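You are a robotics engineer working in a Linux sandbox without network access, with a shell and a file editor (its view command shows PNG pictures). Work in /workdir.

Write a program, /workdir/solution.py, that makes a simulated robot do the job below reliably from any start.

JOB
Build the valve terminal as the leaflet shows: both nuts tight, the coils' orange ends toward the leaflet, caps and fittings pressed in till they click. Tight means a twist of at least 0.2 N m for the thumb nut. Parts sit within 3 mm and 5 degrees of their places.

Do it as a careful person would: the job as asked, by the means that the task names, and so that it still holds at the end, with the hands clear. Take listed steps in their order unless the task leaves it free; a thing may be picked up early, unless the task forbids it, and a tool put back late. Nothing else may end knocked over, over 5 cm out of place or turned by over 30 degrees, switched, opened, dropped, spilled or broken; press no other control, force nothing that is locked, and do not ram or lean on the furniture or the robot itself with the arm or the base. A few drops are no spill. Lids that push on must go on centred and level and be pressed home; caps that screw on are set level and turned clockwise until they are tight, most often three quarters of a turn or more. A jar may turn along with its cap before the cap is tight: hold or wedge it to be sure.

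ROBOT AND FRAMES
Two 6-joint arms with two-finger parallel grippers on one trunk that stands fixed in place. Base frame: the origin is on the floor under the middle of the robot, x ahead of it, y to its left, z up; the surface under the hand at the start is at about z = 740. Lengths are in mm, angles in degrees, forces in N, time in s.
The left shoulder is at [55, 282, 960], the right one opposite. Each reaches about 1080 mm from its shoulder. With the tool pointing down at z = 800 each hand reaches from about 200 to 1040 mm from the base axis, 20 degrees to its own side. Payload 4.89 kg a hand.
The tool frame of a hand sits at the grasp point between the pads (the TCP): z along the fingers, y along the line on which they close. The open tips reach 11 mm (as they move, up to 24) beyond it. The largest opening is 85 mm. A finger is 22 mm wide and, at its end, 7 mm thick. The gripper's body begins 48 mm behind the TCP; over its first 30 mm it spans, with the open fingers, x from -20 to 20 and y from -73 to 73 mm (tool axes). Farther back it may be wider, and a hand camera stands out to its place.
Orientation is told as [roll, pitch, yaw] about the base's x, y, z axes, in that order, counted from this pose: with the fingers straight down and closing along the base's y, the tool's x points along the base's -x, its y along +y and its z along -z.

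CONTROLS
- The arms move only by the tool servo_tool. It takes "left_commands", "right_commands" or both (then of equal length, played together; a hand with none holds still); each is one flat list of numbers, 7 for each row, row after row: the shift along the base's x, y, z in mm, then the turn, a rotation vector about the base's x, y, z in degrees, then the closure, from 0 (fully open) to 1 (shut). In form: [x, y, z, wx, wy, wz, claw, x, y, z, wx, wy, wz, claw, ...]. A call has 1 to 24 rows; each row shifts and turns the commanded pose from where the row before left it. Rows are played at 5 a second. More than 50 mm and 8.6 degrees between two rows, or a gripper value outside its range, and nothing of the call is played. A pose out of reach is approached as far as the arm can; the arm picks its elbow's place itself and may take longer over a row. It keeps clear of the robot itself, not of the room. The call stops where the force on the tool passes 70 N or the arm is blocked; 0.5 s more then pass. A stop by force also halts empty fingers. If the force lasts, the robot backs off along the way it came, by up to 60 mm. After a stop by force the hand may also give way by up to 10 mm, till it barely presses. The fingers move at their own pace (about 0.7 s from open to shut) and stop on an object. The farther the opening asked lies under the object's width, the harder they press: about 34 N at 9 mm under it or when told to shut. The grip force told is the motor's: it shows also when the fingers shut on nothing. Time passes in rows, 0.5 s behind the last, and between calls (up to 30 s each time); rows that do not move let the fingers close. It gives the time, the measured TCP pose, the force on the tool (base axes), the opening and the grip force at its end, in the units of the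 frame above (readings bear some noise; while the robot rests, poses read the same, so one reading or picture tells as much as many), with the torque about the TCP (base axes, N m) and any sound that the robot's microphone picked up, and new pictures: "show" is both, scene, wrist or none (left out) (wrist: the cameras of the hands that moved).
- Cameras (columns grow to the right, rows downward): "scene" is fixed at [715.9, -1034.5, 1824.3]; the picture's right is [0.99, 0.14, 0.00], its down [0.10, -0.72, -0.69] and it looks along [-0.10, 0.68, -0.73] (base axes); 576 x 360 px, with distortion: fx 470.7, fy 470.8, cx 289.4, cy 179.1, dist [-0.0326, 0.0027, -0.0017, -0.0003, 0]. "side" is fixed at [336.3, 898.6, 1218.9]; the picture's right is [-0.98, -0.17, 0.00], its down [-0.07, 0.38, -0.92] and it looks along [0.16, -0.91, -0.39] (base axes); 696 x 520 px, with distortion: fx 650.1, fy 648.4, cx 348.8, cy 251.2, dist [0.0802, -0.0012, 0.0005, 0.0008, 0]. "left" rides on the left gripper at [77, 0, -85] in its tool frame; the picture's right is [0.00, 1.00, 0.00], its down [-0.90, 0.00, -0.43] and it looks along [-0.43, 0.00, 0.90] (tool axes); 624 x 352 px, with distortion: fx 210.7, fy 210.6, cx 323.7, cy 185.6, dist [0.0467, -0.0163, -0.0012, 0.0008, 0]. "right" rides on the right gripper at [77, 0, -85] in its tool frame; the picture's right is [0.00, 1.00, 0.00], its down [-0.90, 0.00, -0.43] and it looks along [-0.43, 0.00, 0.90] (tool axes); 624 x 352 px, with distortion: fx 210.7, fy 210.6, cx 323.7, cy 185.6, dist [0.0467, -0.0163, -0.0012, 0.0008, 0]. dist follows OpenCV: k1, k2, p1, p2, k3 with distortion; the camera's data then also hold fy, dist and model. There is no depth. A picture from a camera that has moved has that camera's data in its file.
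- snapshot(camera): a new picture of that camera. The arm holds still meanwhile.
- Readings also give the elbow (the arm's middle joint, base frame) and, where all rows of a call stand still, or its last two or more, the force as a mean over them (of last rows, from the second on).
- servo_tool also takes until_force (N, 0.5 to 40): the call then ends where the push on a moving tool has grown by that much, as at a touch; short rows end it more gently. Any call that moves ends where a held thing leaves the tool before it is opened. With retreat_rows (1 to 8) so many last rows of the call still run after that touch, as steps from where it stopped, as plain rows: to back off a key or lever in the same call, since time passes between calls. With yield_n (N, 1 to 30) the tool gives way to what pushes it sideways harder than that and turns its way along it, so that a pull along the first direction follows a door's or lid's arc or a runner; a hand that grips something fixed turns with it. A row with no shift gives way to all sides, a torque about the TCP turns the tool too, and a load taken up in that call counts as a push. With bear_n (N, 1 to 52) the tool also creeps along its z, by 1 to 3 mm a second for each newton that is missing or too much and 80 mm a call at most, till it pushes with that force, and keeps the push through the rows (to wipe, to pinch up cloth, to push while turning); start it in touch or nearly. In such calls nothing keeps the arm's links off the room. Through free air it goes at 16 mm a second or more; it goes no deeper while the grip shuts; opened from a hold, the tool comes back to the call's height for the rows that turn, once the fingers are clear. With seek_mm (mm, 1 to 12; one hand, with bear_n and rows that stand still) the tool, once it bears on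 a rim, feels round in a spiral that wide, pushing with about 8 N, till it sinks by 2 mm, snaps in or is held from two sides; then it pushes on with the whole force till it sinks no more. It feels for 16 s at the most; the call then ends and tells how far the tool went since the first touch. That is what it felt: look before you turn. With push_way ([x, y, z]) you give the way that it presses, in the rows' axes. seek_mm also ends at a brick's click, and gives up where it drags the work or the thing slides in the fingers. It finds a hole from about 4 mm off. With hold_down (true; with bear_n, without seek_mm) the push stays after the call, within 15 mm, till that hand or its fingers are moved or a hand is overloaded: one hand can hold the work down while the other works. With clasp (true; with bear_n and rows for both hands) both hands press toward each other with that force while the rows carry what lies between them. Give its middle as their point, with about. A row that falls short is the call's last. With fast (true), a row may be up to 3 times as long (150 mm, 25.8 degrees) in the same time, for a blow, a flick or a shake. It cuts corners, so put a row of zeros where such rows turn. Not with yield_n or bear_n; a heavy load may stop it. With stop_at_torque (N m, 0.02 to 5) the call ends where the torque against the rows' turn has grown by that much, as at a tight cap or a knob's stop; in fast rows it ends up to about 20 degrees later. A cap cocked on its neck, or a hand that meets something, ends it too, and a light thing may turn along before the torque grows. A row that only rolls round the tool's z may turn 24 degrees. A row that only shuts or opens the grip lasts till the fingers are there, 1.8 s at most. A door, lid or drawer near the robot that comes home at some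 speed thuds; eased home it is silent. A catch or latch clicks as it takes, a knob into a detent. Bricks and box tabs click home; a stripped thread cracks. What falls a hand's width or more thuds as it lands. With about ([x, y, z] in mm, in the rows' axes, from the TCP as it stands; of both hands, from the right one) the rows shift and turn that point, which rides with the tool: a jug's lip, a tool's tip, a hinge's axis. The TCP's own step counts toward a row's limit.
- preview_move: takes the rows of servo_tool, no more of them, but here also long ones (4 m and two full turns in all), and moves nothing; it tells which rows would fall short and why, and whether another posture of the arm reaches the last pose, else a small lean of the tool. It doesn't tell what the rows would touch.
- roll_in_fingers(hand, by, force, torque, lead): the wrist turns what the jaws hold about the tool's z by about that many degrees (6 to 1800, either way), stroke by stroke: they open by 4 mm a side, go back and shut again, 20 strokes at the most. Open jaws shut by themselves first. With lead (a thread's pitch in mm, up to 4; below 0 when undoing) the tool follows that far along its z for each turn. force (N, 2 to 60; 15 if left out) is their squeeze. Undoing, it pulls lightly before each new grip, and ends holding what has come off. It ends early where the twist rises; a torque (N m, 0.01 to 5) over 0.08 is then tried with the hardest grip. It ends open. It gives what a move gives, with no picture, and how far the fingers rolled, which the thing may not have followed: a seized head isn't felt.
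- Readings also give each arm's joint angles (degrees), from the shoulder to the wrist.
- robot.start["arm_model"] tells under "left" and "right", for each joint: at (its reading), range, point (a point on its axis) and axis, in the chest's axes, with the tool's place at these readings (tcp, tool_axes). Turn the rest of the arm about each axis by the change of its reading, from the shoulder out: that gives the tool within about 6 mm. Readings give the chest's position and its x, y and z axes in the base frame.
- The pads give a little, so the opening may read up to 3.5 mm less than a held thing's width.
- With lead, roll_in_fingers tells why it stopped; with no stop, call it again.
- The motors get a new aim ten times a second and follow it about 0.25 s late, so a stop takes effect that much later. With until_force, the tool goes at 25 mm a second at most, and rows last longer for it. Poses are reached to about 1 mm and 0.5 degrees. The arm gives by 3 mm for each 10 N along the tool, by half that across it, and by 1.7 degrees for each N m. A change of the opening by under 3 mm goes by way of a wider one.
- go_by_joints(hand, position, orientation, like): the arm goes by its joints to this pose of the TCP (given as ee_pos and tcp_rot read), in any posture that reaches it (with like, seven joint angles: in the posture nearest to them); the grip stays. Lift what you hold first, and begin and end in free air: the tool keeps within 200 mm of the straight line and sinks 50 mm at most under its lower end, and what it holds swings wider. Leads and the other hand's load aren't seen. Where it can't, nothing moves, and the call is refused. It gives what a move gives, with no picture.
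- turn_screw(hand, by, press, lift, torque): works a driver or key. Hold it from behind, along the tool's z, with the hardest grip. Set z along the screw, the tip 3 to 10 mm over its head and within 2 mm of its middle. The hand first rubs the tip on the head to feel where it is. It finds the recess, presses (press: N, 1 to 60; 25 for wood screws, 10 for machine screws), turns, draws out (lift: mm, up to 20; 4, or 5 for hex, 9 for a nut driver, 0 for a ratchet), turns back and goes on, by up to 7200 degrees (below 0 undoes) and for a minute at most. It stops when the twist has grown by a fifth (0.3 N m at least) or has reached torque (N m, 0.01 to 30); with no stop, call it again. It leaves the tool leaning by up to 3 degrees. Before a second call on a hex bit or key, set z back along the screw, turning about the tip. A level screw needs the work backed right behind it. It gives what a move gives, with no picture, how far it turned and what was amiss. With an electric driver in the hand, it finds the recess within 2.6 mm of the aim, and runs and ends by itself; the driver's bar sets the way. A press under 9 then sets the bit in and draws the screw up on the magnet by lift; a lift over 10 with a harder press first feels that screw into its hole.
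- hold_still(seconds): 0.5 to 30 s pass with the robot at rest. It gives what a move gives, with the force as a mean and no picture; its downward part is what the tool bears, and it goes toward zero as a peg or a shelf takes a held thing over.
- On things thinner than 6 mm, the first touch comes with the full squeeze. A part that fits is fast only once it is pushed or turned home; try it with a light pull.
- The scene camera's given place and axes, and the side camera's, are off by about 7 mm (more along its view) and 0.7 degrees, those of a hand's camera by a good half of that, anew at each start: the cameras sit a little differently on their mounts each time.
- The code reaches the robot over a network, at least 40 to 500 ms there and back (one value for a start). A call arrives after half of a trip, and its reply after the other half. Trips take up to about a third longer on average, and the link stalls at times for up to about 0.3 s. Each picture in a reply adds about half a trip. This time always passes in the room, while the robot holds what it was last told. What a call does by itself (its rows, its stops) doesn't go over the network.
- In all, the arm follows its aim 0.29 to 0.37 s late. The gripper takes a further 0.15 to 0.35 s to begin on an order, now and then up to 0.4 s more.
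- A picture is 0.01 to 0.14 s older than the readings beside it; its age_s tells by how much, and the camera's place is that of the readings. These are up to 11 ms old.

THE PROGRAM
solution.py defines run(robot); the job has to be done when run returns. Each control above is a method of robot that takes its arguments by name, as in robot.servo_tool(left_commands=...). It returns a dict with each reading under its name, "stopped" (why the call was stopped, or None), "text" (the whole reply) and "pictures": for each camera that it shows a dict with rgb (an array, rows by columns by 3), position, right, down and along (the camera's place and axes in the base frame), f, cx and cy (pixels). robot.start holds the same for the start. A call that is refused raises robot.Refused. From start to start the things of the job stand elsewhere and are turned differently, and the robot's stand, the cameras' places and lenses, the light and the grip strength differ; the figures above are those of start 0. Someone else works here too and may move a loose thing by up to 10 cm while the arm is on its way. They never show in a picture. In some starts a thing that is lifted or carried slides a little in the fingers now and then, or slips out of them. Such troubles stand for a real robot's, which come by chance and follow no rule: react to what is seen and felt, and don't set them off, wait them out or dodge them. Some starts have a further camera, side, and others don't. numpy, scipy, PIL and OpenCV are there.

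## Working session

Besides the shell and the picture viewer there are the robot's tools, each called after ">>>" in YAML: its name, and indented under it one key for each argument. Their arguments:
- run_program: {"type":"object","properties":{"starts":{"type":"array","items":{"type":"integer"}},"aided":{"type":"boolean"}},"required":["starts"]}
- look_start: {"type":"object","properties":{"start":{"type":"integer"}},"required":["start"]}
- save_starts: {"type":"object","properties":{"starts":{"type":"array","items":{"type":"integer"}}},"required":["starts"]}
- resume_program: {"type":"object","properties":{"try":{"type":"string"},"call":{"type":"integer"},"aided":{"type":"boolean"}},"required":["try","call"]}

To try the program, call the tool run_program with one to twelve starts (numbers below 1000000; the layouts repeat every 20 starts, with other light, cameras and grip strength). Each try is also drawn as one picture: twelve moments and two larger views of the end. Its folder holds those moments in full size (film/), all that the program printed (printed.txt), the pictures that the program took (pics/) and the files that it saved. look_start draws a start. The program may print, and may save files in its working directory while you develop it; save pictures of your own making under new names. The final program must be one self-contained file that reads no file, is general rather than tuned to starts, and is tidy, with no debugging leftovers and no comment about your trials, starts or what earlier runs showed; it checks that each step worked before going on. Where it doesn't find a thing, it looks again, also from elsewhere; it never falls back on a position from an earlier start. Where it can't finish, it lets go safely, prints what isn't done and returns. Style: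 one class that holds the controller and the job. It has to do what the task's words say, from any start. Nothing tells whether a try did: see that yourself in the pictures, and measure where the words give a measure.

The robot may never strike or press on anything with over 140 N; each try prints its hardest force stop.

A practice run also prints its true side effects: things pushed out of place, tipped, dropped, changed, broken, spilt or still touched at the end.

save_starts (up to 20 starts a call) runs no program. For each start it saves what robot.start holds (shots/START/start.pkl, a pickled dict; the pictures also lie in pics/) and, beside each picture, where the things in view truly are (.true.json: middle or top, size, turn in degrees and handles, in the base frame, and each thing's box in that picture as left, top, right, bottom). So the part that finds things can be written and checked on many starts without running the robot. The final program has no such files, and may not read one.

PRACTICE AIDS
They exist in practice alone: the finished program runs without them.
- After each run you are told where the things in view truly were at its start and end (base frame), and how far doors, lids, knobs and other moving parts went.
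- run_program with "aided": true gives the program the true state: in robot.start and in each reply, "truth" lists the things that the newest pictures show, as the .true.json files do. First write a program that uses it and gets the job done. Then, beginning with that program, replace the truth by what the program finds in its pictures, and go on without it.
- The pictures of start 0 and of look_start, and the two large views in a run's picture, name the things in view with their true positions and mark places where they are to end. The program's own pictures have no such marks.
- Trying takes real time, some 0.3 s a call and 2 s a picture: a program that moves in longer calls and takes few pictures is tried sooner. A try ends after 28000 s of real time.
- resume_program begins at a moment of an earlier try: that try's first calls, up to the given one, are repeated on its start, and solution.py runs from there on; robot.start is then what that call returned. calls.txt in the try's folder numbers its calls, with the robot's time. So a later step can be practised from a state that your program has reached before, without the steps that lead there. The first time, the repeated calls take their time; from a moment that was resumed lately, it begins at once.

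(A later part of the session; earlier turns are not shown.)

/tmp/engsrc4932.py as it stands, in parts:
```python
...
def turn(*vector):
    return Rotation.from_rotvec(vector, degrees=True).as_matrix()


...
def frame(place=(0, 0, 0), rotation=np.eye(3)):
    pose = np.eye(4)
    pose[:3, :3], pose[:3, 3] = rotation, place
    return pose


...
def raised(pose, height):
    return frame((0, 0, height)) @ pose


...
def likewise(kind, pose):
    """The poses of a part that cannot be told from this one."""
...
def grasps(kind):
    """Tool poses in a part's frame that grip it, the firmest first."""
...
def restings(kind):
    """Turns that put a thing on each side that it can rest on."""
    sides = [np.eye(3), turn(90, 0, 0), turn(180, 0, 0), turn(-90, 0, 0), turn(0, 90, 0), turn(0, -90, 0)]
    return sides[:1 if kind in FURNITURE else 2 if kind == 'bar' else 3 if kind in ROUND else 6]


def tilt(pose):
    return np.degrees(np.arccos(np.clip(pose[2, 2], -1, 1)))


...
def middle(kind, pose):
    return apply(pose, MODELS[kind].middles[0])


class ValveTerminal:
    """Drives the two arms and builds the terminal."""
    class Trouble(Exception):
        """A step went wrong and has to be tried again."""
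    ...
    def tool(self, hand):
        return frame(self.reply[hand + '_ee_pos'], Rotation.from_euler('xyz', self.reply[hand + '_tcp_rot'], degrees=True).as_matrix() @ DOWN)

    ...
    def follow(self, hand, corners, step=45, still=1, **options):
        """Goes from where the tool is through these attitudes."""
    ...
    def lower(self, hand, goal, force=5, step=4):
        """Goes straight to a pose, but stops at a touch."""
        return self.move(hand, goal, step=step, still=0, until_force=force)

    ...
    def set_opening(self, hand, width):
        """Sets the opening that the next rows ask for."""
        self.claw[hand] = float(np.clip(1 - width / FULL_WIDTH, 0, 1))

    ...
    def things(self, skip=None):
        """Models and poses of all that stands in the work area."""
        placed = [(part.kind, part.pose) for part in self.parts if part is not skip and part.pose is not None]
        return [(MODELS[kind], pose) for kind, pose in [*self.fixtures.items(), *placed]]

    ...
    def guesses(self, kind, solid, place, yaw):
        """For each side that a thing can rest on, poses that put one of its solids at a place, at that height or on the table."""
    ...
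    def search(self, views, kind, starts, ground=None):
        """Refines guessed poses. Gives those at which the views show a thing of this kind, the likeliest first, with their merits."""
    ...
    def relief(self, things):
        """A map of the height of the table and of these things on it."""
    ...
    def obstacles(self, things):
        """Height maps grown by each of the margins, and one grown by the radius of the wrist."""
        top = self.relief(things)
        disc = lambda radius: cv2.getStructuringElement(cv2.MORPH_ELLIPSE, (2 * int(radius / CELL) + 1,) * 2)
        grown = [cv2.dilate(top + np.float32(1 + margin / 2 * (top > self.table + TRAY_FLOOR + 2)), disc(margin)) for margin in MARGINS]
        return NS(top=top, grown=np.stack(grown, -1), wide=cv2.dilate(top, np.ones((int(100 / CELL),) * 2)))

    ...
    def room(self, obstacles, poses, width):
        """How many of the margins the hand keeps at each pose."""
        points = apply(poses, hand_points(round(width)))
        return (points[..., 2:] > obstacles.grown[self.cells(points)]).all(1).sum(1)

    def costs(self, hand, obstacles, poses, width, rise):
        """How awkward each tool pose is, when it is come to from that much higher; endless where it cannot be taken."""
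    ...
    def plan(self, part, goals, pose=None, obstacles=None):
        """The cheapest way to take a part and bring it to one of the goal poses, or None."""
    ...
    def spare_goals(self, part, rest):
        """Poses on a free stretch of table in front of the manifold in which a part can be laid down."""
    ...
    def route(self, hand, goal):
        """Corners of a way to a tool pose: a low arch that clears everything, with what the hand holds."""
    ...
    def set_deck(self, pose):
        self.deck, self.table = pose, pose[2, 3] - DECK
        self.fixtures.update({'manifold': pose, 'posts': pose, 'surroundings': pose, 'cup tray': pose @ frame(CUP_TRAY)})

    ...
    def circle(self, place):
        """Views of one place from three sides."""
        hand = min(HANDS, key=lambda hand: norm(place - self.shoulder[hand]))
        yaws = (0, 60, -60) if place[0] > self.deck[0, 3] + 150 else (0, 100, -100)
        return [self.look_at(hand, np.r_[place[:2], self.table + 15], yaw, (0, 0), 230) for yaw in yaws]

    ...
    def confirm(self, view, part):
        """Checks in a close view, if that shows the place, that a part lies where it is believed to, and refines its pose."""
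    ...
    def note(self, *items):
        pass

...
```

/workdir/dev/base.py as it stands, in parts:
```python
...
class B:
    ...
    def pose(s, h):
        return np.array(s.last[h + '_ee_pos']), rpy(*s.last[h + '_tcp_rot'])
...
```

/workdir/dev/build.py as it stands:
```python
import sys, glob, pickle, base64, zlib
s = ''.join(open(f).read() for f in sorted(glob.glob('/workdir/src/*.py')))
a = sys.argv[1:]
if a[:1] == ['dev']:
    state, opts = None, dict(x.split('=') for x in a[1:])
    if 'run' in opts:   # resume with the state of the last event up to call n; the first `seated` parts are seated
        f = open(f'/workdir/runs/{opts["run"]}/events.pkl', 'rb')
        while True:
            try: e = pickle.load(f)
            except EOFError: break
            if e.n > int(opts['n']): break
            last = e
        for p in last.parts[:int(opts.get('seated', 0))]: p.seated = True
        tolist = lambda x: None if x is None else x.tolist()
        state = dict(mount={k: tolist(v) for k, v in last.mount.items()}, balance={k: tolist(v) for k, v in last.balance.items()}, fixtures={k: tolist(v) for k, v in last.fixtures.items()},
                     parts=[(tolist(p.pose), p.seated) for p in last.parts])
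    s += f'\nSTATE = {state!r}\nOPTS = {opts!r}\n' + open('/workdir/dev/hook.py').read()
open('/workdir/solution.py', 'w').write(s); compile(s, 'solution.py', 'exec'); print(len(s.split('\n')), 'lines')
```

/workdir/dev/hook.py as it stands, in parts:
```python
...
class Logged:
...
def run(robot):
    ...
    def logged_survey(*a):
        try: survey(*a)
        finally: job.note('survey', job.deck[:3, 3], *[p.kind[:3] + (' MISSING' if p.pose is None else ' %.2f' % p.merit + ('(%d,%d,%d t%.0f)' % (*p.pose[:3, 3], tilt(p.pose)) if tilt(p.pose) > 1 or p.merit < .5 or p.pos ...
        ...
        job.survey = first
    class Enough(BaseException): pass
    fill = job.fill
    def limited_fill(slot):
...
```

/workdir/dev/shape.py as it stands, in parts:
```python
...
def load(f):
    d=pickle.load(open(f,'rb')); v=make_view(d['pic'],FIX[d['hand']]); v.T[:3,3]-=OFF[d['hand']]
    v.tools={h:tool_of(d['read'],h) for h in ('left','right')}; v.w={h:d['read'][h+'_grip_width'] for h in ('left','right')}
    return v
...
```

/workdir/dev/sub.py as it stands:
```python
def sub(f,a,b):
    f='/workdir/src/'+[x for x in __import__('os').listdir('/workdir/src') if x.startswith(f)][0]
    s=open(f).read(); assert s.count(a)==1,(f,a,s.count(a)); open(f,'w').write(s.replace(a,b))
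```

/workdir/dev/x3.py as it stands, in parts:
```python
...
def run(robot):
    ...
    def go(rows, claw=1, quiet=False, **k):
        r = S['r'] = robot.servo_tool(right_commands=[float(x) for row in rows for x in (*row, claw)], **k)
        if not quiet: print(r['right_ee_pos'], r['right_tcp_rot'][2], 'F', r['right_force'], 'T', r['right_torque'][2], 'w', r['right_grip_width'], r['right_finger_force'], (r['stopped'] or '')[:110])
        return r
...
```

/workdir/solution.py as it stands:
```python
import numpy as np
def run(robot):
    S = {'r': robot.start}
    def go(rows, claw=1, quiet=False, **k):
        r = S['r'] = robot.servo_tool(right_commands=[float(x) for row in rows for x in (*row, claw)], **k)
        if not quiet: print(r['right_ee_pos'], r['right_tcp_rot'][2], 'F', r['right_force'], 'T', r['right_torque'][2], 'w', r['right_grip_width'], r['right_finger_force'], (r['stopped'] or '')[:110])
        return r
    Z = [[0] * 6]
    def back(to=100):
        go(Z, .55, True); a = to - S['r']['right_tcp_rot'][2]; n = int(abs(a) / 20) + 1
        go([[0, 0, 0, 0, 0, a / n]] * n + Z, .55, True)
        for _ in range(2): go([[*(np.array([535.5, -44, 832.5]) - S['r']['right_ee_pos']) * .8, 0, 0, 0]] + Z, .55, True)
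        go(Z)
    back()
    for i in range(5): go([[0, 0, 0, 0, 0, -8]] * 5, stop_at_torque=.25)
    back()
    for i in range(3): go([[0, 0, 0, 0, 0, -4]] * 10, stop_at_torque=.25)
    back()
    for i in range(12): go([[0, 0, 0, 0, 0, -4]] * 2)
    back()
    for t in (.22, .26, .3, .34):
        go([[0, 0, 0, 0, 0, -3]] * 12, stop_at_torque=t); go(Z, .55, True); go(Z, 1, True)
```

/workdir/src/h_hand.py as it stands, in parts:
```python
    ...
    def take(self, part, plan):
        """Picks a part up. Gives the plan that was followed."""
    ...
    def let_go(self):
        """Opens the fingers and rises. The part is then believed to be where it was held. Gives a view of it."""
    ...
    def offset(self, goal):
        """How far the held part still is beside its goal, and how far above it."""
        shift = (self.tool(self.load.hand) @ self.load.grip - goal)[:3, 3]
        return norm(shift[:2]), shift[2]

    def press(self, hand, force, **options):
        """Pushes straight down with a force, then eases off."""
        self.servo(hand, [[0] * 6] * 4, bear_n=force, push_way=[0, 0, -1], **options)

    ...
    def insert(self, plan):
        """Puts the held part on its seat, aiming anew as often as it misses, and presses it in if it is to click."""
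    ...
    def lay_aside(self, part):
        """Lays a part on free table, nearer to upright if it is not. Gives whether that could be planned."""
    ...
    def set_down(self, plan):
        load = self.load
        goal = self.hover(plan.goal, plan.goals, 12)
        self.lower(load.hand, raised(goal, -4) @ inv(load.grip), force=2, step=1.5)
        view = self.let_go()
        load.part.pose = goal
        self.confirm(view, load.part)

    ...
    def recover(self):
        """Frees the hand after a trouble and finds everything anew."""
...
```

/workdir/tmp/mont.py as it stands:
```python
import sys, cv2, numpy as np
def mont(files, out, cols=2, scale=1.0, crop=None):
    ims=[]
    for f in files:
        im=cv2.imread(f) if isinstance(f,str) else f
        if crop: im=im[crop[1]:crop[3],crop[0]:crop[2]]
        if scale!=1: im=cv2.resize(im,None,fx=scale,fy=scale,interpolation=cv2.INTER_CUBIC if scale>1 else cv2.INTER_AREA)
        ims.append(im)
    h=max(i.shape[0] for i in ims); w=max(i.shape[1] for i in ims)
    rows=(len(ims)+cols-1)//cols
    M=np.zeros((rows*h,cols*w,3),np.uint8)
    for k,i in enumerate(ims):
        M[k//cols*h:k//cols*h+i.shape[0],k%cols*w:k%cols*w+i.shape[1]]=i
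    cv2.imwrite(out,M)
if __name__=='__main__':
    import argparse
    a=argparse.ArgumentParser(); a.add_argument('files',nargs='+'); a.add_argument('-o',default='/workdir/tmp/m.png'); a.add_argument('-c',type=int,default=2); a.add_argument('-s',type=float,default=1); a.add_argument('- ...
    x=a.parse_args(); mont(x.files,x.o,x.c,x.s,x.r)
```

```bash
cd /workdir; sed -i "s/extra = \[x for x in r\['text'\].split('\\\\n') if not x.startswith(('left'/extra = [x for x in r['text'].split('\\\\n') if not x.startswith(('stops so far', 'left'/" dev/hook.py; grep -c "stops so far" dev/hook.py; grep "#152 " runs/019_start11/log.txt | cut -c130-700; awk '/plan nut/{n++} n>=3' runs/019_start11/log.txt | grep -E "^\[" | head -60 | cut -c1-130 | tr '\n' ';'; python3 - <<'E'
import pickle
f=open('/workdir/runs/019_start11/replies.pkl','rb'); pickle.load(f)
for i in range(1,160):
    n,kw,r=pickle.load(f)
    if 142<=i<=156: print(i,r['left_ee_pos'],r['left_force'])
E
```

```text
1
 N', 'stopped in row 1 (left hand): the force on the tool passed its limit at 70 N (the readings are from after the stop); the commanded pose is now the measured one']
[189 1356] plan nut ('right', 4.9, array([860., -30., 779.]), array([  0., -14.,  -7.]), array([  4., -14.,  15.]), 38);[190 1369] confirm nut 0.65 0.56 [0.3 0.3 0. ];[195 1374] gripped nut 26.4 25.2;[197 1378] PRINT Trouble: the nut slipped out of the fingers.;[228 1628] survey [647.74  -9.98 763.59] nut 0.68(853,-36,746 t2) coi 0.79 coi 0.67 coi 0.62 coi 0.54 cap 0.74 cap 0.72 cap 0.71 c;[228 1640] plan nut ('right', 4.5, array([853., -37., 777.]), array([ 2.,  0., 83.]), array([-0., -0., 15.]), 38);[230 1654] confirm nut 0.58 0.62 [ 0.   0.2 -0. ];[238 1661] gripped nut 26.1 25.2;[240 1667] in hand nut 0.1 0.35 [ 1.2 -0.   4.2] -7.1;[244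 1672] lowered nut 11.0 ;[245 1674] sought nut [1.1 2.9] ;[246 1679] sought nut [1.6 3. ] ;[248 1682] in hand nut 0.6 0.6 [0.7 0.  0. ] 0.0;[258 1690] lowered nut 8.8 ;[259 1695] sought nut [0.8 3.8] ;[260 1699] sought nut [0.7 3.6] ;[262 1703] in hand nut 0.5 0.61 [-1.   0.1  3.1] 4.1;[269 1709] PRINT Trouble: the nut slipped out of the fingers.;[297 1944] survey [647.74  -9.98 763.59] nut 0.62(635,-125,807 t0) coi 0.72 coi 0.64 coi 0.59 coi 0.56 cap 0.75 cap 0.72 cap 0.69 ;[297 1944] plan nut None;[309 2115] inspect nut [0.68 0.77 0.71];[309 2131] plan coil ('right', 2.4, array([484., -76., 770.]), array([-0.,  0., 65.]), array([-0., -0., -0.]), 39);[311 2140] confirm coil 0.75 0.77 [0.1 0.1 0. ];[316 2144] gripped coil 23.9 23.6;[318 2148] in hand coil 0.5 0.5 [-0.3  0.1 -0. ] -0.0;[323 2155] lowered coil -0.1 ;[326 2158] inspect coil [ 0.81 -0.58 -0.22];[326 2183] plan coil ('right', 4.2, array([ 488., -293.,  770.]), array([-0.,  0., -9.]), array([ -0.,  -0., 180.]), 39);[327 2189] confirm coil 0.41 0.56 [-0.5  0.1  0. ];[332 2193] gripped coil 23.9 23.6;[335 2200] in hand coil 0.25 0.25 [-0.2  0.2 -0. ] -0.2;[339 2205] lowered coil -0.1 ;[342 2208] inspect coil [ 0.37 -0.58  0.32];[342 2221] plan coil ('right', 4.3, array([ 663., -296.,  782.]), array([ -0.,  -0., -79.]), array([-0., -0., 90.]), 53);[344 2227] confirm coil 0.61 0.56 [ 0.5  0.1 -0. ];[349 2231] gripped coil 38.8 38.1;[352 2239] in hand coil 0.31 0.32 [-0.   0.1  2.1] -0.4;[355 2244] lowered coil 0.7 ;[358 2247] inspect coil [ 0.49  0.26 -0.02];[358 2259] plan coil ('right', 4.9, array([ 735., -179.,  770.]), array([-0., -0., 11.]), array([ -0.,  -0., 180.]), 39);[359 2263] confirm coil 0.36 0.58 [ 0.  -0.1  0. ];[363 2267] gripped coil 23.8 23.6;[366 2275] in hand coil 0.23 0.23 [ 0.1  0.2 -0.1] -0.1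;[371 2281] lowered coil -0.0 ;[374 2284] inspect coil [ 0.34 -0.87  0.12];[374 2339] plan cap ('right', 3.8, array([470.,   2., 769.]), array([ 0.,  0., 34.]), array([-0., -0., 30.]), 34);[375 2347] confirm cap 0.72 0.55 [0.8 0.1 0. ];[378 2350] gripped cap 18.7 19.2;[380 2354] in hand cap 0.41 0.41 [0.3 0.1 0. ] 0.0;[385 2359] lowered cap 0.1 heard: snap;[388 2363] inspect cap [0.53 1.9  0.54];[388 2386] plan cap ('left', 4.4, array([931., 325., 769.]), array([-0.,  0.,  8.]), array([ -0.,  -0., -75.]), 34);[390 2394] confirm cap 0.7 0.55 [0.1 0.  0. ];[390 2394] confirm cap 0.7 0.58 [-0.  0. -0.];[393 2397] gripped cap 18.4 19.2;[395 2402] in hand cap 0.59 0.59 [ 0.2  0.  -0. ] 0.0;[400 2407] lowered cap 0.1 heard: snap;[403 2410] inspect cap [0.66 0.15 0.14];[403 2419] plan cap ('left', 6.1, array([954., 285., 770.]), array([-12.,  -9., -54.]), array([ -8., -13., -30.]), 34);[404 2423] confirm cap 0.71 0.55 [ 0.2 -0.3 -0. ];142 [830.1, 54.8, 769.5] [-9.1, 1.3, 33.9]
143 [830.1, 54.8, 769.5] [-9.9, 1.6, 36.0]
144 [830.2, 54.8, 769.5] [-10.4, 1.4, 35.7]
145 [830.3, 54.8, 769.5] [-10.3, 1.3, 35.9]
146 [830.3, 54.8, 769.5] [-9.4, 0.6, 35.4]
147 [830.3, 54.8, 769.5] [-9.3, 0.4, 35.5]
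148 [830.4, 54.8, 769.5] [-9.2, 1.0, 36.3]
149 [830.4, 54.8, 769.5] [-9.4, 0.8, 35.6]
150 [830.4, 54.8, 769.5] [-9.8, 0.9, 35.4]
151 [830.5, 54.8, 769.5] [-8.7, 0.0, 35.4]
152 [831.3, 56.1, 770.2] [-0.9, 2.0, 3.9]
153 [831.4, 55.7, 770.2] [-0.8, 1.7, 2.9]
154 [831.5, 55.6, 771.0] [-0.9, 1.6, 5.8]
155 [831.4, 55.6, 772.2] [-1.0, 1.5, 6.2]
156 [831.3, 55.6, 770.3] [-0.9, 0.0, 0.4]
```

```bash
cd /workdir; cat > /tmp/e.py <<'E'
import sys; sys.path.insert(0,'dev')
from sub import sub
sub('h_','''        if pose is not None:
            self.set_opening(helper, 0)
            self.parked.discard(helper)
            if not self.follow(helper, self.route(helper, raised(pose, 40))) and self.lower(helper, raised(pose, -18), force=4):
                self.press(helper, 35, hold_down=True)
        start, pull = self.tool(hand)[2, 3], 0
        try:
            for _ in range(40):
''','''        start, pull, holding = self.tool(hand)[2, 3], 0, False
        if pose is not None:
            self.set_opening(helper, 0)
            self.parked.discard(helper)
            holding = not self.follow(helper, self.route(helper, raised(pose, 40))) and self.lower(helper, raised(pose, -18), force=4)
        try:
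            for _ in range(40):
                if holding and self.reply[helper + '_force'][2] < 1.5 * STEADY_PULL:
                    self.press(helper, 2.5 * STEADY_PULL, hold_down=True)
''')
sub('h_','''(MODELS[name].corners.max(0) - 1.5) * np''','''(MODELS[name].corners.max(0) - [1.5, 1.5, 0.4]) * np''')
sub('h_','''rim), -1.2).any()''','''rim), -1).any()''')
E
python3 /tmp/e.py; grep -E "^\[" runs/019_start23/log.txt | awk '/plan coil/{n++} n>=1' | awk '/plan cap/{exit} 1' | sed -E 's/array//g; s/^\[([0-9]+) [0-9]+\]/\1/' | cut -c1-150
```

```text
170 plan coil ('right', 1.7, ([ 446., -439.,  770.]), ([-0., -0., -6.]), ([ 0., -0.,  0.]), 39)
171 confirm coil 0.83 0.73 [-0.   0.1  0. ]
174 gripped coil 24.0 23.6
176 in hand coil 0.56 0.56 [ 0.1  0.2 -0. ] 0.1
181 lowered coil 0.0 
184 inspect coil [ 0.8  -0.75 -0.39]
184 plan coil ('right', 1.7, ([ 440., -322.,  770.]), ([-0.,  0., 16.]), ([ 0., -0.,  0.]), 39)
185 confirm coil 0.82 0.77 [-0.5 -0.   0. ]
189 gripped coil 24.0 23.6
191 in hand coil 0.54 0.54 [-0.5  0.2 -0.1] -0.1
196 lowered coil -0.3 
199 inspect coil [ 0.74  0.07 -0.21]
199 plan coil ('right', 4.3, ([ 631., -339.,  782.]), ([  -0.,   -0., -102.]), ([ 0., -0., 90.]), 53)
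200 confirm coil 0.71 0.59 [ 0.5 -0.3  0. ]
204 gripped coil 39.0 38.1
207 in hand coil 0.41 0.41 [-0.2 -0.1 -0. ] 0.0
212 lowered coil -0.1 
215 inspect coil [ 0.55 -0.3  -0.03]
215 plan coil ('right', 4.6, ([ 843., -457.,  778.]), ([  -0.,   -0., -106.]), ([ 0., -0., 90.]), 53)
217 confirm coil 0.75 0.63 [ 0.6 -0.2  0. ]
226 gripped coil 39.0 38.1
229 in hand coil 0.32 0.32 [1.7 0.  0.1] -0.0
233 lowered coil 2.5 
234 sought coil [2.5 2.7] 
236 in hand coil 0.34 0.34 [-0.  0.  0.] -0.0
239 lowered coil 38.4 
240 sought coil [1.4 2.5] 
241 sought coil [0.7 2.4] 
243 in hand coil 0.32 0.32 [-0. -0.  0.] 0.0
250 lowered coil 35.3 
251 sought coil [2.6 2.5] 
252 sought coil [1.3 2.3] 
254 in hand coil 0.32 0.32 [-0. -0.  0.] 0.1
262 lowered coil 2.4 
263 sought coil [0.7 2.6] 
264 PRINT Trouble: the coil does not go onto its seat.
266 PRINT Trouble: the coil slipped out of the fingers.
294 survey [548.13 -59.86 763.83] coi 0.72 cap 0.77 cap 0.76 cap 0.76 cap 0.72 sil 0.86 sil 0.78 gau 0.65 gre 0.60
294 plan coil ('left', 2.5, ([ 327., -237.,  770.]), ([0., 0., 0.]), ([ 0., -0.,  0.]), 39)
295 confirm coil 0.75 0.66 [-0.2 -0.2  0. ]
300 gripped coil 24.0 23.6
302 in hand coil 0.48 0.48 [-0.2  0.  -0.1] -0.0
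309 lowered coil -0.1 
312 inspect coil [0.78 0.55 0.42]
```

```bash
cd /workdir; grep -E "^\[" runs/019_start38/log.txt | awk '/plan nut/{n++} n>=1' | awk '/plan coil/{exit} 1' | sed -E 's/array//g; s/^\[([0-9]+) [0-9]+\]/\1/' | cut -c1-150; echo; grep -E "^\[" runs/019_start10/log.txt | awk '/plan bar/{n++} n>=1' | awk '/plan nut/{exit} 1' | sed -E 's/array//g; s/^\[([0-9]+) [0-9]+\]/\1/' | cut -c1-150
```

```text
121 plan nut ('right', 3.4, ([ 615., -372.,  770.]), ([  0.,  -0., -88.]), ([-0., -0., 45.]), 40)
123 confirm nut 0.76 0.7 [ 0.1  0.5 -0. ]
129 gripped nut 27.1 25.2
132 in hand nut 0.68 0.68 [-0.9  0.1 -0.1] 0.0
136 lowered nut -0.1 
139 inspect nut [ 0.76  1.36 -0.86]
155 inspect nut [ 0.63  0.64 -0.51]
155 plan nut ('left', 5.0, ([714., 246., 770.]), ([ -0.,   0., -93.]), ([ -0.,  -0., -30.]), 38)
157 confirm nut 0.68 0.56 [-0.5 -1.2  0. ]
164 gripped nut 26.2 25.2
166 in hand nut 0.33 0.4 [ 0.9  0.  -3.7] -9.1
169 lowered nut 2.3 
170 sought nut [0.9 2.1] 
172 in hand nut 0.7 0.7 [-0.1  0.   0. ] 0.0
179 lowered nut 2.1 
180 sought nut [0.7 1.9] 
182 in hand nut 0.69 0.69 [-0.1 -0.   0. ] 0.0
190 lowered nut 8.7 
191 sought nut [0.8 2. ] 
192 sought nut [0.8 1.9] 
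194 in hand nut 0.64 0.64 [0. 0. 0.] 0.0
202 lowered nut 2.3 
203 sought nut [1.1 2.2] 
204 PRINT Trouble: the nut does not go onto its seat.
206 in hand nut 0.6 0.6 [-0.3  0.1  0. ] 0.1
212 confirm nut 0.81 0.71 [-0.4  0.1 -0. ]
240 survey [548.02  39.96 764.19] nut 0.81 coi 0.82 coi 0.81 coi 0.66 coi 0.55 cap 0.82 cap 0.78 cap 0.73 cap 0.64 sil 0.83 sil 0.73 gau 0.69 gre 0.60
240 plan nut ('right', 2.6, ([ 317., -100.,  770.]), ([ 0., -0., 34.]), ([-0., -0., 30.]), 40)
242 confirm nut 0.79 0.69 [ 0.1  0.1 -0. ]
246 gripped nut 26.3 25.2
248 in hand nut 0.74 0.74 [-0.1  0.   0. ] 0.1
253 lowered nut 0.5 
256 inspect nut [0.82 0.64 0.41]
267 inspect nut [ 0.75 -0.19 -0.35]

92 plan bar None
92 drag bar right [26.  0.  0.] 6.4
95 confirm bar 0.76 0.71 [-0.1 -0.1 -0. ]
103 plan bar ('right', 4.1, ([ 693., -101.,  771.]), ([-0.,  0., 85.]), ([-0., -0., 90.]), 31)
105 confirm bar 0.91 0.79 [-0.3 -0.1  0. ]
112 gripped bar 0.0 18.0
113 PRINT Trouble: the bar could not be taken.
141 survey [ 598.05 -110.06  763.9 ] bar 0.81 nut 0.75 nut 0.54 coi 0.70 coi 0.67 coi 0.64 coi 0.61 cap 0.81 cap 0.75 cap 0.74 cap 0.70 sil 0.76 sil 0
141 plan bar None
141 drag bar right [12.  7.  0.] 6.7
143 confirm bar 0.79 0.73 [ 0.1  0.1 -0. ]
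153 plan bar ('right', 5.3, ([689., -76., 769.]), ([-0.,  0., 83.]), ([-0., -0., 90.]), 28)
155 confirm bar 0.88 0.79 [-0.2  0.1  0. ]
160 gripped bar 18.1 18.0
162 in hand bar 0.68 0.68 [0.  0.3 0.1] -0.2
168 lowered bar 8.3 
169 sought bar [ 0.5 -1.1] 
172 inspect bar [ 0.84 -1.4   0.01]
```

```bash
cd /workdir; cat > /tmp/e.py <<'E'
import sys; sys.path.insert(0,'dev')
from sub import sub
sub('h_','''            if self.offset(goal)[1] > above - 2:
                break
        return home()
''','''            if self.offset(goal)[1] > above - 2:
                break
        return home() or not spec.clicks and max(self.offset(goal)) < 4.5
''')
E
python3 /tmp/e.py; cat > dev/t18.py <<'E'
exec(open('dev/eng.py').read())
s=int(sys.argv[1]); rng=np.random.default_rng(s)
st=pickle.load(open(f'shots/{s}/start.pkl','rb'))
for idx in (0,3,4,5,7,8,10,11,12,14,15,16,17,18):
    j=ValveTerminal(NS(start=st)); j.fixtures,j.parts=pickle.load(open(f'tmp/det_{s}.pkl','rb')); j.set_deck(j.fixtures['manifold']); j.busy='right'
    for p in j.parts[:idx]: p.pose,p.seated=j.deck@p.seat,True
    part=j.parts[idx]; kind=part.kind; goals=likewise(kind,j.deck@part.seat); out=[]; t=time.time()
    for ri,rest in enumerate(restings(kind)):
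        if ri==0: continue
        G=j.spare_goals(part,rest); part.pose=G[rng.integers(len(G))]; chain=''
        for step in range(5):
            pl=j.plan(part,goals)
            if pl: chain+='ok%.0f'%pl.cost; break
            got=[]
            j.take=lambda p,plan: plan
            j.set_down=lambda plan: got.append(plan)
            if not j.lay_aside(part): chain+='FAIL'; break
            part.pose=got[0].goal; chain+='t%.0f(%.0f)>'%(tilt(part.pose),got[0].cost)
        out.append(f'r{ri}:'+chain)
    print(idx,kind,' '.join(out),'%.0fs'%(time.time()-t),flush=True)
E
export OMP_NUM_THREADS=1; (timeout 550 python3 dev/t18.py 0 > tmp/o1 2>&1 & timeout 550 python3 dev/t18.py 13 > tmp/o2 2>&1; wait); cat tmp/o1 tmp/o2
```

```text
0 blue valve r1:ok18 r2:t90(10)>ok11 r3:ok20 r4:ok11 r5:ok14 3s
3 blue valve r1:ok22 r2:t90(10)>ok12 r3:ok17 r4:ok11 r5:t0(10)>ok4 3s
4 bar r1:t90(4)>t90(4)>t90(4)>t90(4)>t90(4)> 3s
5 nut r1:ok12 r2:FAIL 1s
7 coil r1:ok13 r2:t90(12)>ok14 r3:ok16 r4:ok11 r5:ok14 3s
8 coil r1:ok14 r2:t90(12)>ok15 r3:ok14 r4:ok21 r5:ok12 2s
10 coil r1:ok28 r2:t90(12)>ok15 r3:ok13 r4:ok12 r5:t0(11)>ok3 3s
11 cap r1:ok21 r2:FAIL 1s
12 cap r1:ok21 r2:FAIL 1s
14 cap r1:ok20 r2:FAIL 1s
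15 silencer r1:ok14 r2:t90(12)>ok12 2s
16 silencer r1:ok14 r2:t90(12)>ok12 2s
17 gauge r1:ok10 r2:t90(10)>ok10 2s
18 green fitting r1:ok20 r2:t90(11)>ok20 2s
0 blue valve r1:ok18 r2:t90(10)>ok11 r3:ok17 r4:ok11 r5:ok12 3s
3 blue valve r1:ok19 r2:t90(10)>ok11 r3:t0(18)>ok3 r4:ok11 r5:t0(10)>ok3 4s
4 bar r1:t90(5)>t90(4)>t90(4)>t90(4)>t90(4)> 3s
5 nut r1:ok13 r2:FAIL 1s
7 coil r1:ok14 r2:t90(12)>ok14 r3:ok14 r4:ok10 r5:t0(10)>ok3 5s
8 coil r1:ok15 r2:t90(12)>ok15 r3:t0(11)>ok3 r4:ok10 r5:t0(10)>ok3 5s
10 coil r1:ok14 r2:t90(12)>ok15 r3:ok13 r4:ok11 r5:ok14 2s
11 cap r1:ok20 r2:FAIL 1s
12 cap r1:ok21 r2:FAIL 1s
14 cap r1:ok21 r2:FAIL 1s
15 silencer r1:ok13 r2:t90(11)>ok12 2s
16 silencer r1:ok12 r2:t90(11)>ok12 2s
17 gauge r1:ok10 r2:t90(10)>ok10 2s
18 green fitting r1:ok20 r2:t90(11)>ok20 2s
```

```bash
cd /workdir; for d in runs/012_* runs/013_* runs/019_*; do grep -E "slipped|survey" $d/log.txt | grep -A1 slipped | grep -v "^--" | sed -E 's/ [a-z]{3} 0\.[0-9]+( |$)/ /g; s/ [a-z]{3} 0\.[0-9]+( |$)/ /g; s/ [a-z]{3} 0\.[0-9]+( |$)/ /g; s/PRINT Trouble: the//; s/slipped out of the fingers.//; s/survey \[[^]]*\]//; s/^\[([0-9]+) [0-9]+\]/\1/' | tr '\n' ' ' | cut -c1-420 | sed "s|^|${d#runs/}: |"; done | grep -v '^$'
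```

```text
012_start4: 106  bar  134  {'leaflet': 0.49, 'long tray': 0.34, 'dark tray': 0.41, 'yellow tray': 0.52, 'rack': 0.62} ('bar', 0.87, array([ 642., -260.,  740.]), 0) ('nut', 0.71, array([ 717., -257.,  744.]), 0) ('nut', 0.7, array([ 740., -121.,  744.]), 0) ('coil', 0.73, array([ 354., -481.,  740.]), 0) ('coil', 0.67, array([ 402., -248.,  740.]), 0) ('coil', 0.65, array([ 414., -348.,  740.]), 0) ('coil', 0.6, array([ 845., -4
013_start11: 553  nut  586  nut 0.64(596,-127,768 t0) cap 0.61  1351  nut  1434  nut 0.67(610,-147,770 t0) coi 0.33(671,-294,743 t0) gre 0.62 
013_start17: 67  white valve  109  coi 0.69 sil 0.57  221  bar  258  cap 0.78  
013_start18: 33  blue valve  61  coi 0.69 sil 0.63  184  nut  220  cap 1.00  
013_start19: 272  nut  314  nut 0.71(796,-299,742 t24) nut 0.51(585,6,822 t180) cap 1.03 cap 1.03 cap 1.00 sil 0.56(616,-300,743 t71)  323  nut  402  nut 0.68(796,-299,743 t24) nut 0.43(584,15,816 t90) cap 1.02 cap 1.00 sil 0.58(616,-300,743 t71)  454  nut  496  nut 0.72(796,-299,742 t24) nut 0.52(585,6,822 t180) cap 1.03 cap 1.00 sil 0.59(616,-300,743 t71)  504  nut  546  nut 0.69(796,-299,742 t24) nut 0.51(585,6,822 t180) cap 1
013_start7: 215  coil  289  coi MISSING cap 1.01  
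013_start8: 139  nut  172  cap 1.02  180  nut  208  cap 0.90  
019_start11: 158  nut  189  nut 0.67(862,-29,746 t2) cap 0.60  197  nut  228  nut 0.68(853,-36,746 t2) cap 0.59  269  nut  297  nut 0.62(635,-125,807 t0) cap 0.63  
019_start15: 42  blue valve  78  coi 0.82 sil 0.77 gau 0.65(726,-554,759 t90)  
019_start23: 266  coil  294  gau 0.65  
019_start28: 49  blue valve  98  blu 0.75(611,192,756 t90) cap 0.76 gre 0.48(950,-385,739 t0) 270  coil  310  coi 0.51(683,-376,769 t180) gre 0.49(950,-385,739 t0) 364  coil  401  gau 0.57 gre 0.48(950,-385,739 t0) 
```

```bash
cd /workdir; cat > /tmp/t.py <<'E'
exec(open('dev/eng.py').read())
s=0; st=pickle.load(open(f'shots/{s}/start.pkl','rb'))
for idx in (5,11):
    j=ValveTerminal(NS(start=st)); j.fixtures,j.parts=pickle.load(open(f'tmp/det_{s}.pkl','rb')); j.set_deck(j.fixtures['manifold']); j.busy='right'
    for p in j.parts[:idx]: p.pose,p.seated=j.deck@p.seat,True
    part=j.parts[idx]; kind=part.kind; R=restings(kind)
    part.pose=j.spare_goals(part,R[2])[0]; G=j.spare_goals(part,R[1]); ob=j.obstacles(j.things(part)); S=likewise(kind,part.pose)
    print(kind,len(G),part.pose[:3,3])
    res={}
    for g in grasps(kind):
        a=round(np.degrees(np.arctan2(g.tool[0,2],-g.tool[2,2])))
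        if abs(a)<110 or abs(a)>160: continue
        pk=S@g.tool; pl=G@g.tool; pl=pl[pl[:,2,2]<-.4]
        rp=j.room(ob,pk,g.width+5).max(); rl=j.room(ob,pl,g.width+5).max() if len(pl) else -1
        cp=min(j.costs(h,ob,pk,g.width,65).min() for h in HANDS); cl=min(j.costs(h,ob,pl,g.width,20).min() for h in HANDS) if len(pl) else np.inf
        res.setdefault(a,[]).append((rp,rl,round(cp),round(cl)) if np.isfinite(cp+cl) else (rp,rl))
    for a in sorted(res): print(a,len(res[a]),sorted(set(res[a]),key=lambda x:-min(x[:2]))[:5])
E
python3 /tmp/t.py
```

```text
nut 24 [ 317.99 -189.87  754.83]
-150 26 [(5, 0), (0, 5), (0, 0)]
-135 27 [(5, 0), (0, 5), (0, 0)]
-120 27 [(0, 5), (0, 0)]
120 27 [(5, 5), (5, 0), (0, 5), (0, 0)]
135 27 [(5, 0), (0, 5), (0, 0)]
150 26 [(5, 0), (0, 0)]
cap 24 [ 317.96 -239.87  753.43]
-150 32 [(5, 0), (0, 5), (0, 0)]
-135 31 [(5, 0), (0, 5), (0, 0)]
-120 27 [(0, 5), (0, 0)]
120 27 [(5, 0), (0, 5), (0, 0)]
135 31 [(5, 0), (0, 5), (0, 0)]
150 32 [(5, 0), (0, 0)]
```

```bash
cd /workdir; cat > /tmp/e.py <<'E'
import sys; sys.path.insert(0,'dev')
from sub import sub
sub('h_','''        """Lays a part on free table, nearer to upright if it is not. Gives whether that could be planned."""
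        rests = sorted(restings(part.kind), key=lambda rest: -rest[2, 2])
''','''        """Lays a part on free table, nearer to upright if it is not, or lets it tip that way. Gives whether that could be planned."""
        rests = sorted([*restings(part.kind), turn(45 if part.kind == 'bar' else 105, 0, 0)], key=lambda rest: -rest[2, 2])
''')
sub('h_','''        view = self.let_go()
        load.part.pose = goal
        self.confirm(view, load.part)
''','''        self.let_go()
        self.find_again(load.part, [goal])

    def find_again(self, part, expected):
        """Looks from three sides for a part that has been moved to one of these poses and may have tipped over there."""
        kind, self.focus = part.kind, middle(part.kind, part.pose)
        views, part.pose = self.circle(middle(kind, expected[-1])), None
        start = [np.array(expected), *self.guesses(kind, 0, middle(kind, expected[-1]), None)]
        found = self.search(views, kind, [start], self.relief(self.things()))
        if not found or found[0][1] < FAIR_MERIT:
            raise self.Trouble(f'the {kind} is not where it was put')
        part.pose = found[0][0]
''')
sub('h_','''        views, start, part.pose, self.focus = self.circle(centre + shift), part.pose, None, centre
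        found = self.search(views, part.kind, [[np.array([frame(share * shift) @ start for share in np.linspace(0, 1.1, 12)])]], obstacles.top)
        if not found or found[0][1] < FAIR_MERIT:
            raise self.Trouble(f'the {part.kind} is not where it was slid to')
        part.pose = found[0][0]
''','''        self.find_again(part, [frame(share * shift) @ part.pose for share in np.linspace(0, 1.1, 12)])
''')
sub('a_','(55, 105, -32, 32, -125, -70)','(55, 102, -32, 32, -125, -73)')
E
python3 /tmp/e.py; sed -i 's/part.pose=got\[0\].goal; chain+=.t%.0f(%.0f)>.%(tilt(part.pose),got\[0\].cost)/part.pose=got[0].goal; chain+="t%.0f(%.0f)>"%(tilt(part.pose),got[0].cost)\n            if round(tilt(part.pose)) in (45,105): G=j.spare_goals(part,restings(kind)[tilt(part.pose)>90]); part.pose=G[rng.integers(len(G))]/' dev/t18.py; sed -i 's/restings(kind)\[tilt(part.pose)>90\]/restings(kind)[int(tilt(part.pose)>90)]/' dev/t18.py; export OMP_NUM_THREADS=1; (timeout 550 python3 dev/t18.py 0 > tmp/o1 2>&1 & timeout 550 python3 dev/t18.py 13 > tmp/o2 2>&1; wait); cat tmp/o1 tmp/o2 | grep -v -E "valve|coil"; grep -c FAIL tmp/o1 tmp/o2
```

```text
4 bar r1:t45(9)>ok3 3s
5 nut r1:ok12 r2:t105(10)>ok12 3s
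11 cap r1:ok21 r2:t105(9)>ok20 3s
12 cap r1:ok21 r2:t105(9)>ok20 2s
14 cap r1:t90(2)>ok21 r2:t105(9)>ok20 4s
15 silencer r1:ok12 r2:t90(12)>ok12 2s
16 silencer r1:ok14 r2:t90(12)>ok12 2s
17 gauge r1:ok10 r2:t90(10)>ok10 2s
18 green fitting r1:ok21 r2:t90(11)>ok20 2s
4 bar r1:t45(10)>ok3 3s
5 nut r1:ok12 r2:t105(10)>ok12 3s
11 cap r1:ok21 r2:t105(9)>ok21 3s
12 cap r1:ok20 r2:t105(9)>ok20 3s
14 cap r1:ok21 r2:t105(9)>ok20 4s
15 silencer r1:ok12 r2:t90(11)>ok12 2s
16 silencer r1:ok12 r2:t90(11)>ok12 2s
17 gauge r1:ok11 r2:t90(10)>ok10 2s
18 green fitting r1:ok21 r2:t90(11)>ok20 2s
tmp/o1:0
tmp/o2:0Traceback (most recent call last):
  File "/tmp/e.py", line 31, in <module>
    sub('a_','(55, 105, -32, 32, -125, -70)','(55, 102, -32, 32, -125, -73)')
    ~~~^^^^^^^^^^^^^^^^^^^^^^^^^^^^^^^^^^^^^^^^^^^^^^^^^^^^^^^^^^^^^^^^^^^^^^
  File "/workdir/dev/sub.py", line 3, in sub
    s=open(f).read(); assert s.count(a)==1,(f,a,s.count(a)); open(f,'w').write(s.replace(a,b))
                             ^^^^^^^^^^^^^
AssertionError: ('/workdir/src/a_geom.py', '(55, 105, -32, 32, -125, -70)', 0)
```

```bash
cd /workdir; python3 - <<'E'
import pickle
P=[pickle.load(open(f'runs/019_start{s}/replies.pkl','rb'))['left_ee_pos'] for s in (11,19,24,25)]
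print(P, [pickle.load(open(f'runs/019_start{s}/replies.pkl','rb'))['right_ee_pos'] for s in (11,19,24,25)])
s=open('dev/hook.py').read()
if 'mislay' not in s:
    s=s.replace('''    class Enough(BaseException): pass
''','''    if OPTS.get('mislay') and not any(norm(np.subtract(robot.start['left_ee_pos'], p)) < .01 for p in %r):
        def mislay():
            job.survey = logged_survey; logged_survey()
            rng = np.random.default_rng(int(sum(robot.start['left_ee_pos']) * 10 + abs(robot.start['right_ee_pos'][1]) * 10))
            for group in [(0, 1, 2, 3, 4, 5, 6), (5, 6, 7, 8), (11, 12, 13, 14), (15, 17, 18)]:
                part = job.parts[rng.choice(group)]; R = restings(part.kind)
                side = rng.choice([1, 3, 4, 5]) if len(R) == 6 else 1
                chain = [[R[side], turn(75, 0, 0)]] + ([[R[2], turn(165, 0, 0)]] if len(R) > 2 and part.kind not in ('silencer', 'green fitting') and rng.random() < .5 else [])
                try:
                    for rests in chain:
                        for rest in rests:
                            plan = part.pose is not None and job.plan(part, job.spare_goals(part, rest))
                            if plan:
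                                job.set_down(job.take(part, plan)); job.note('MISLAID', part.kind, round(plan.cost), round(tilt(plan.goal)), '->', round(tilt(part.pose)), part.pose[:3, 3].round()); break
                except job.Trouble as t:
                    job.note('MISLAY trouble', t)
                    try: job.recover()
                    except job.Trouble as t: job.note('MISLAY trouble', t)
            for p in job.parts: p.pose = p.pose if p.pose is not None and tilt(p.pose) < 30 else None
            job.focus = None; job.note('MISLAY done'); logged_survey()
        job.survey = mislay
    class Enough(BaseException): pass
''' % (P,))
    open('dev/hook.py','w').write(s)
E
python3 dev/build.py dev mislay=1 limit=5400; rm -rf src_v4; cp -r src src_v4
```

```text
[[495.1, 332.0, 1018.6], [629.1, 200.7, 1104.9], [585.5, 109.4, 1071.2], [543.4, 268.9, 1071.0]] [[538.0, -157.7, 1027.6], [539.6, -256.2, 1036.0], [663.3, -378.9, 1017.3], [585.8, -248.9, 1077.7]]
1668 lines
```

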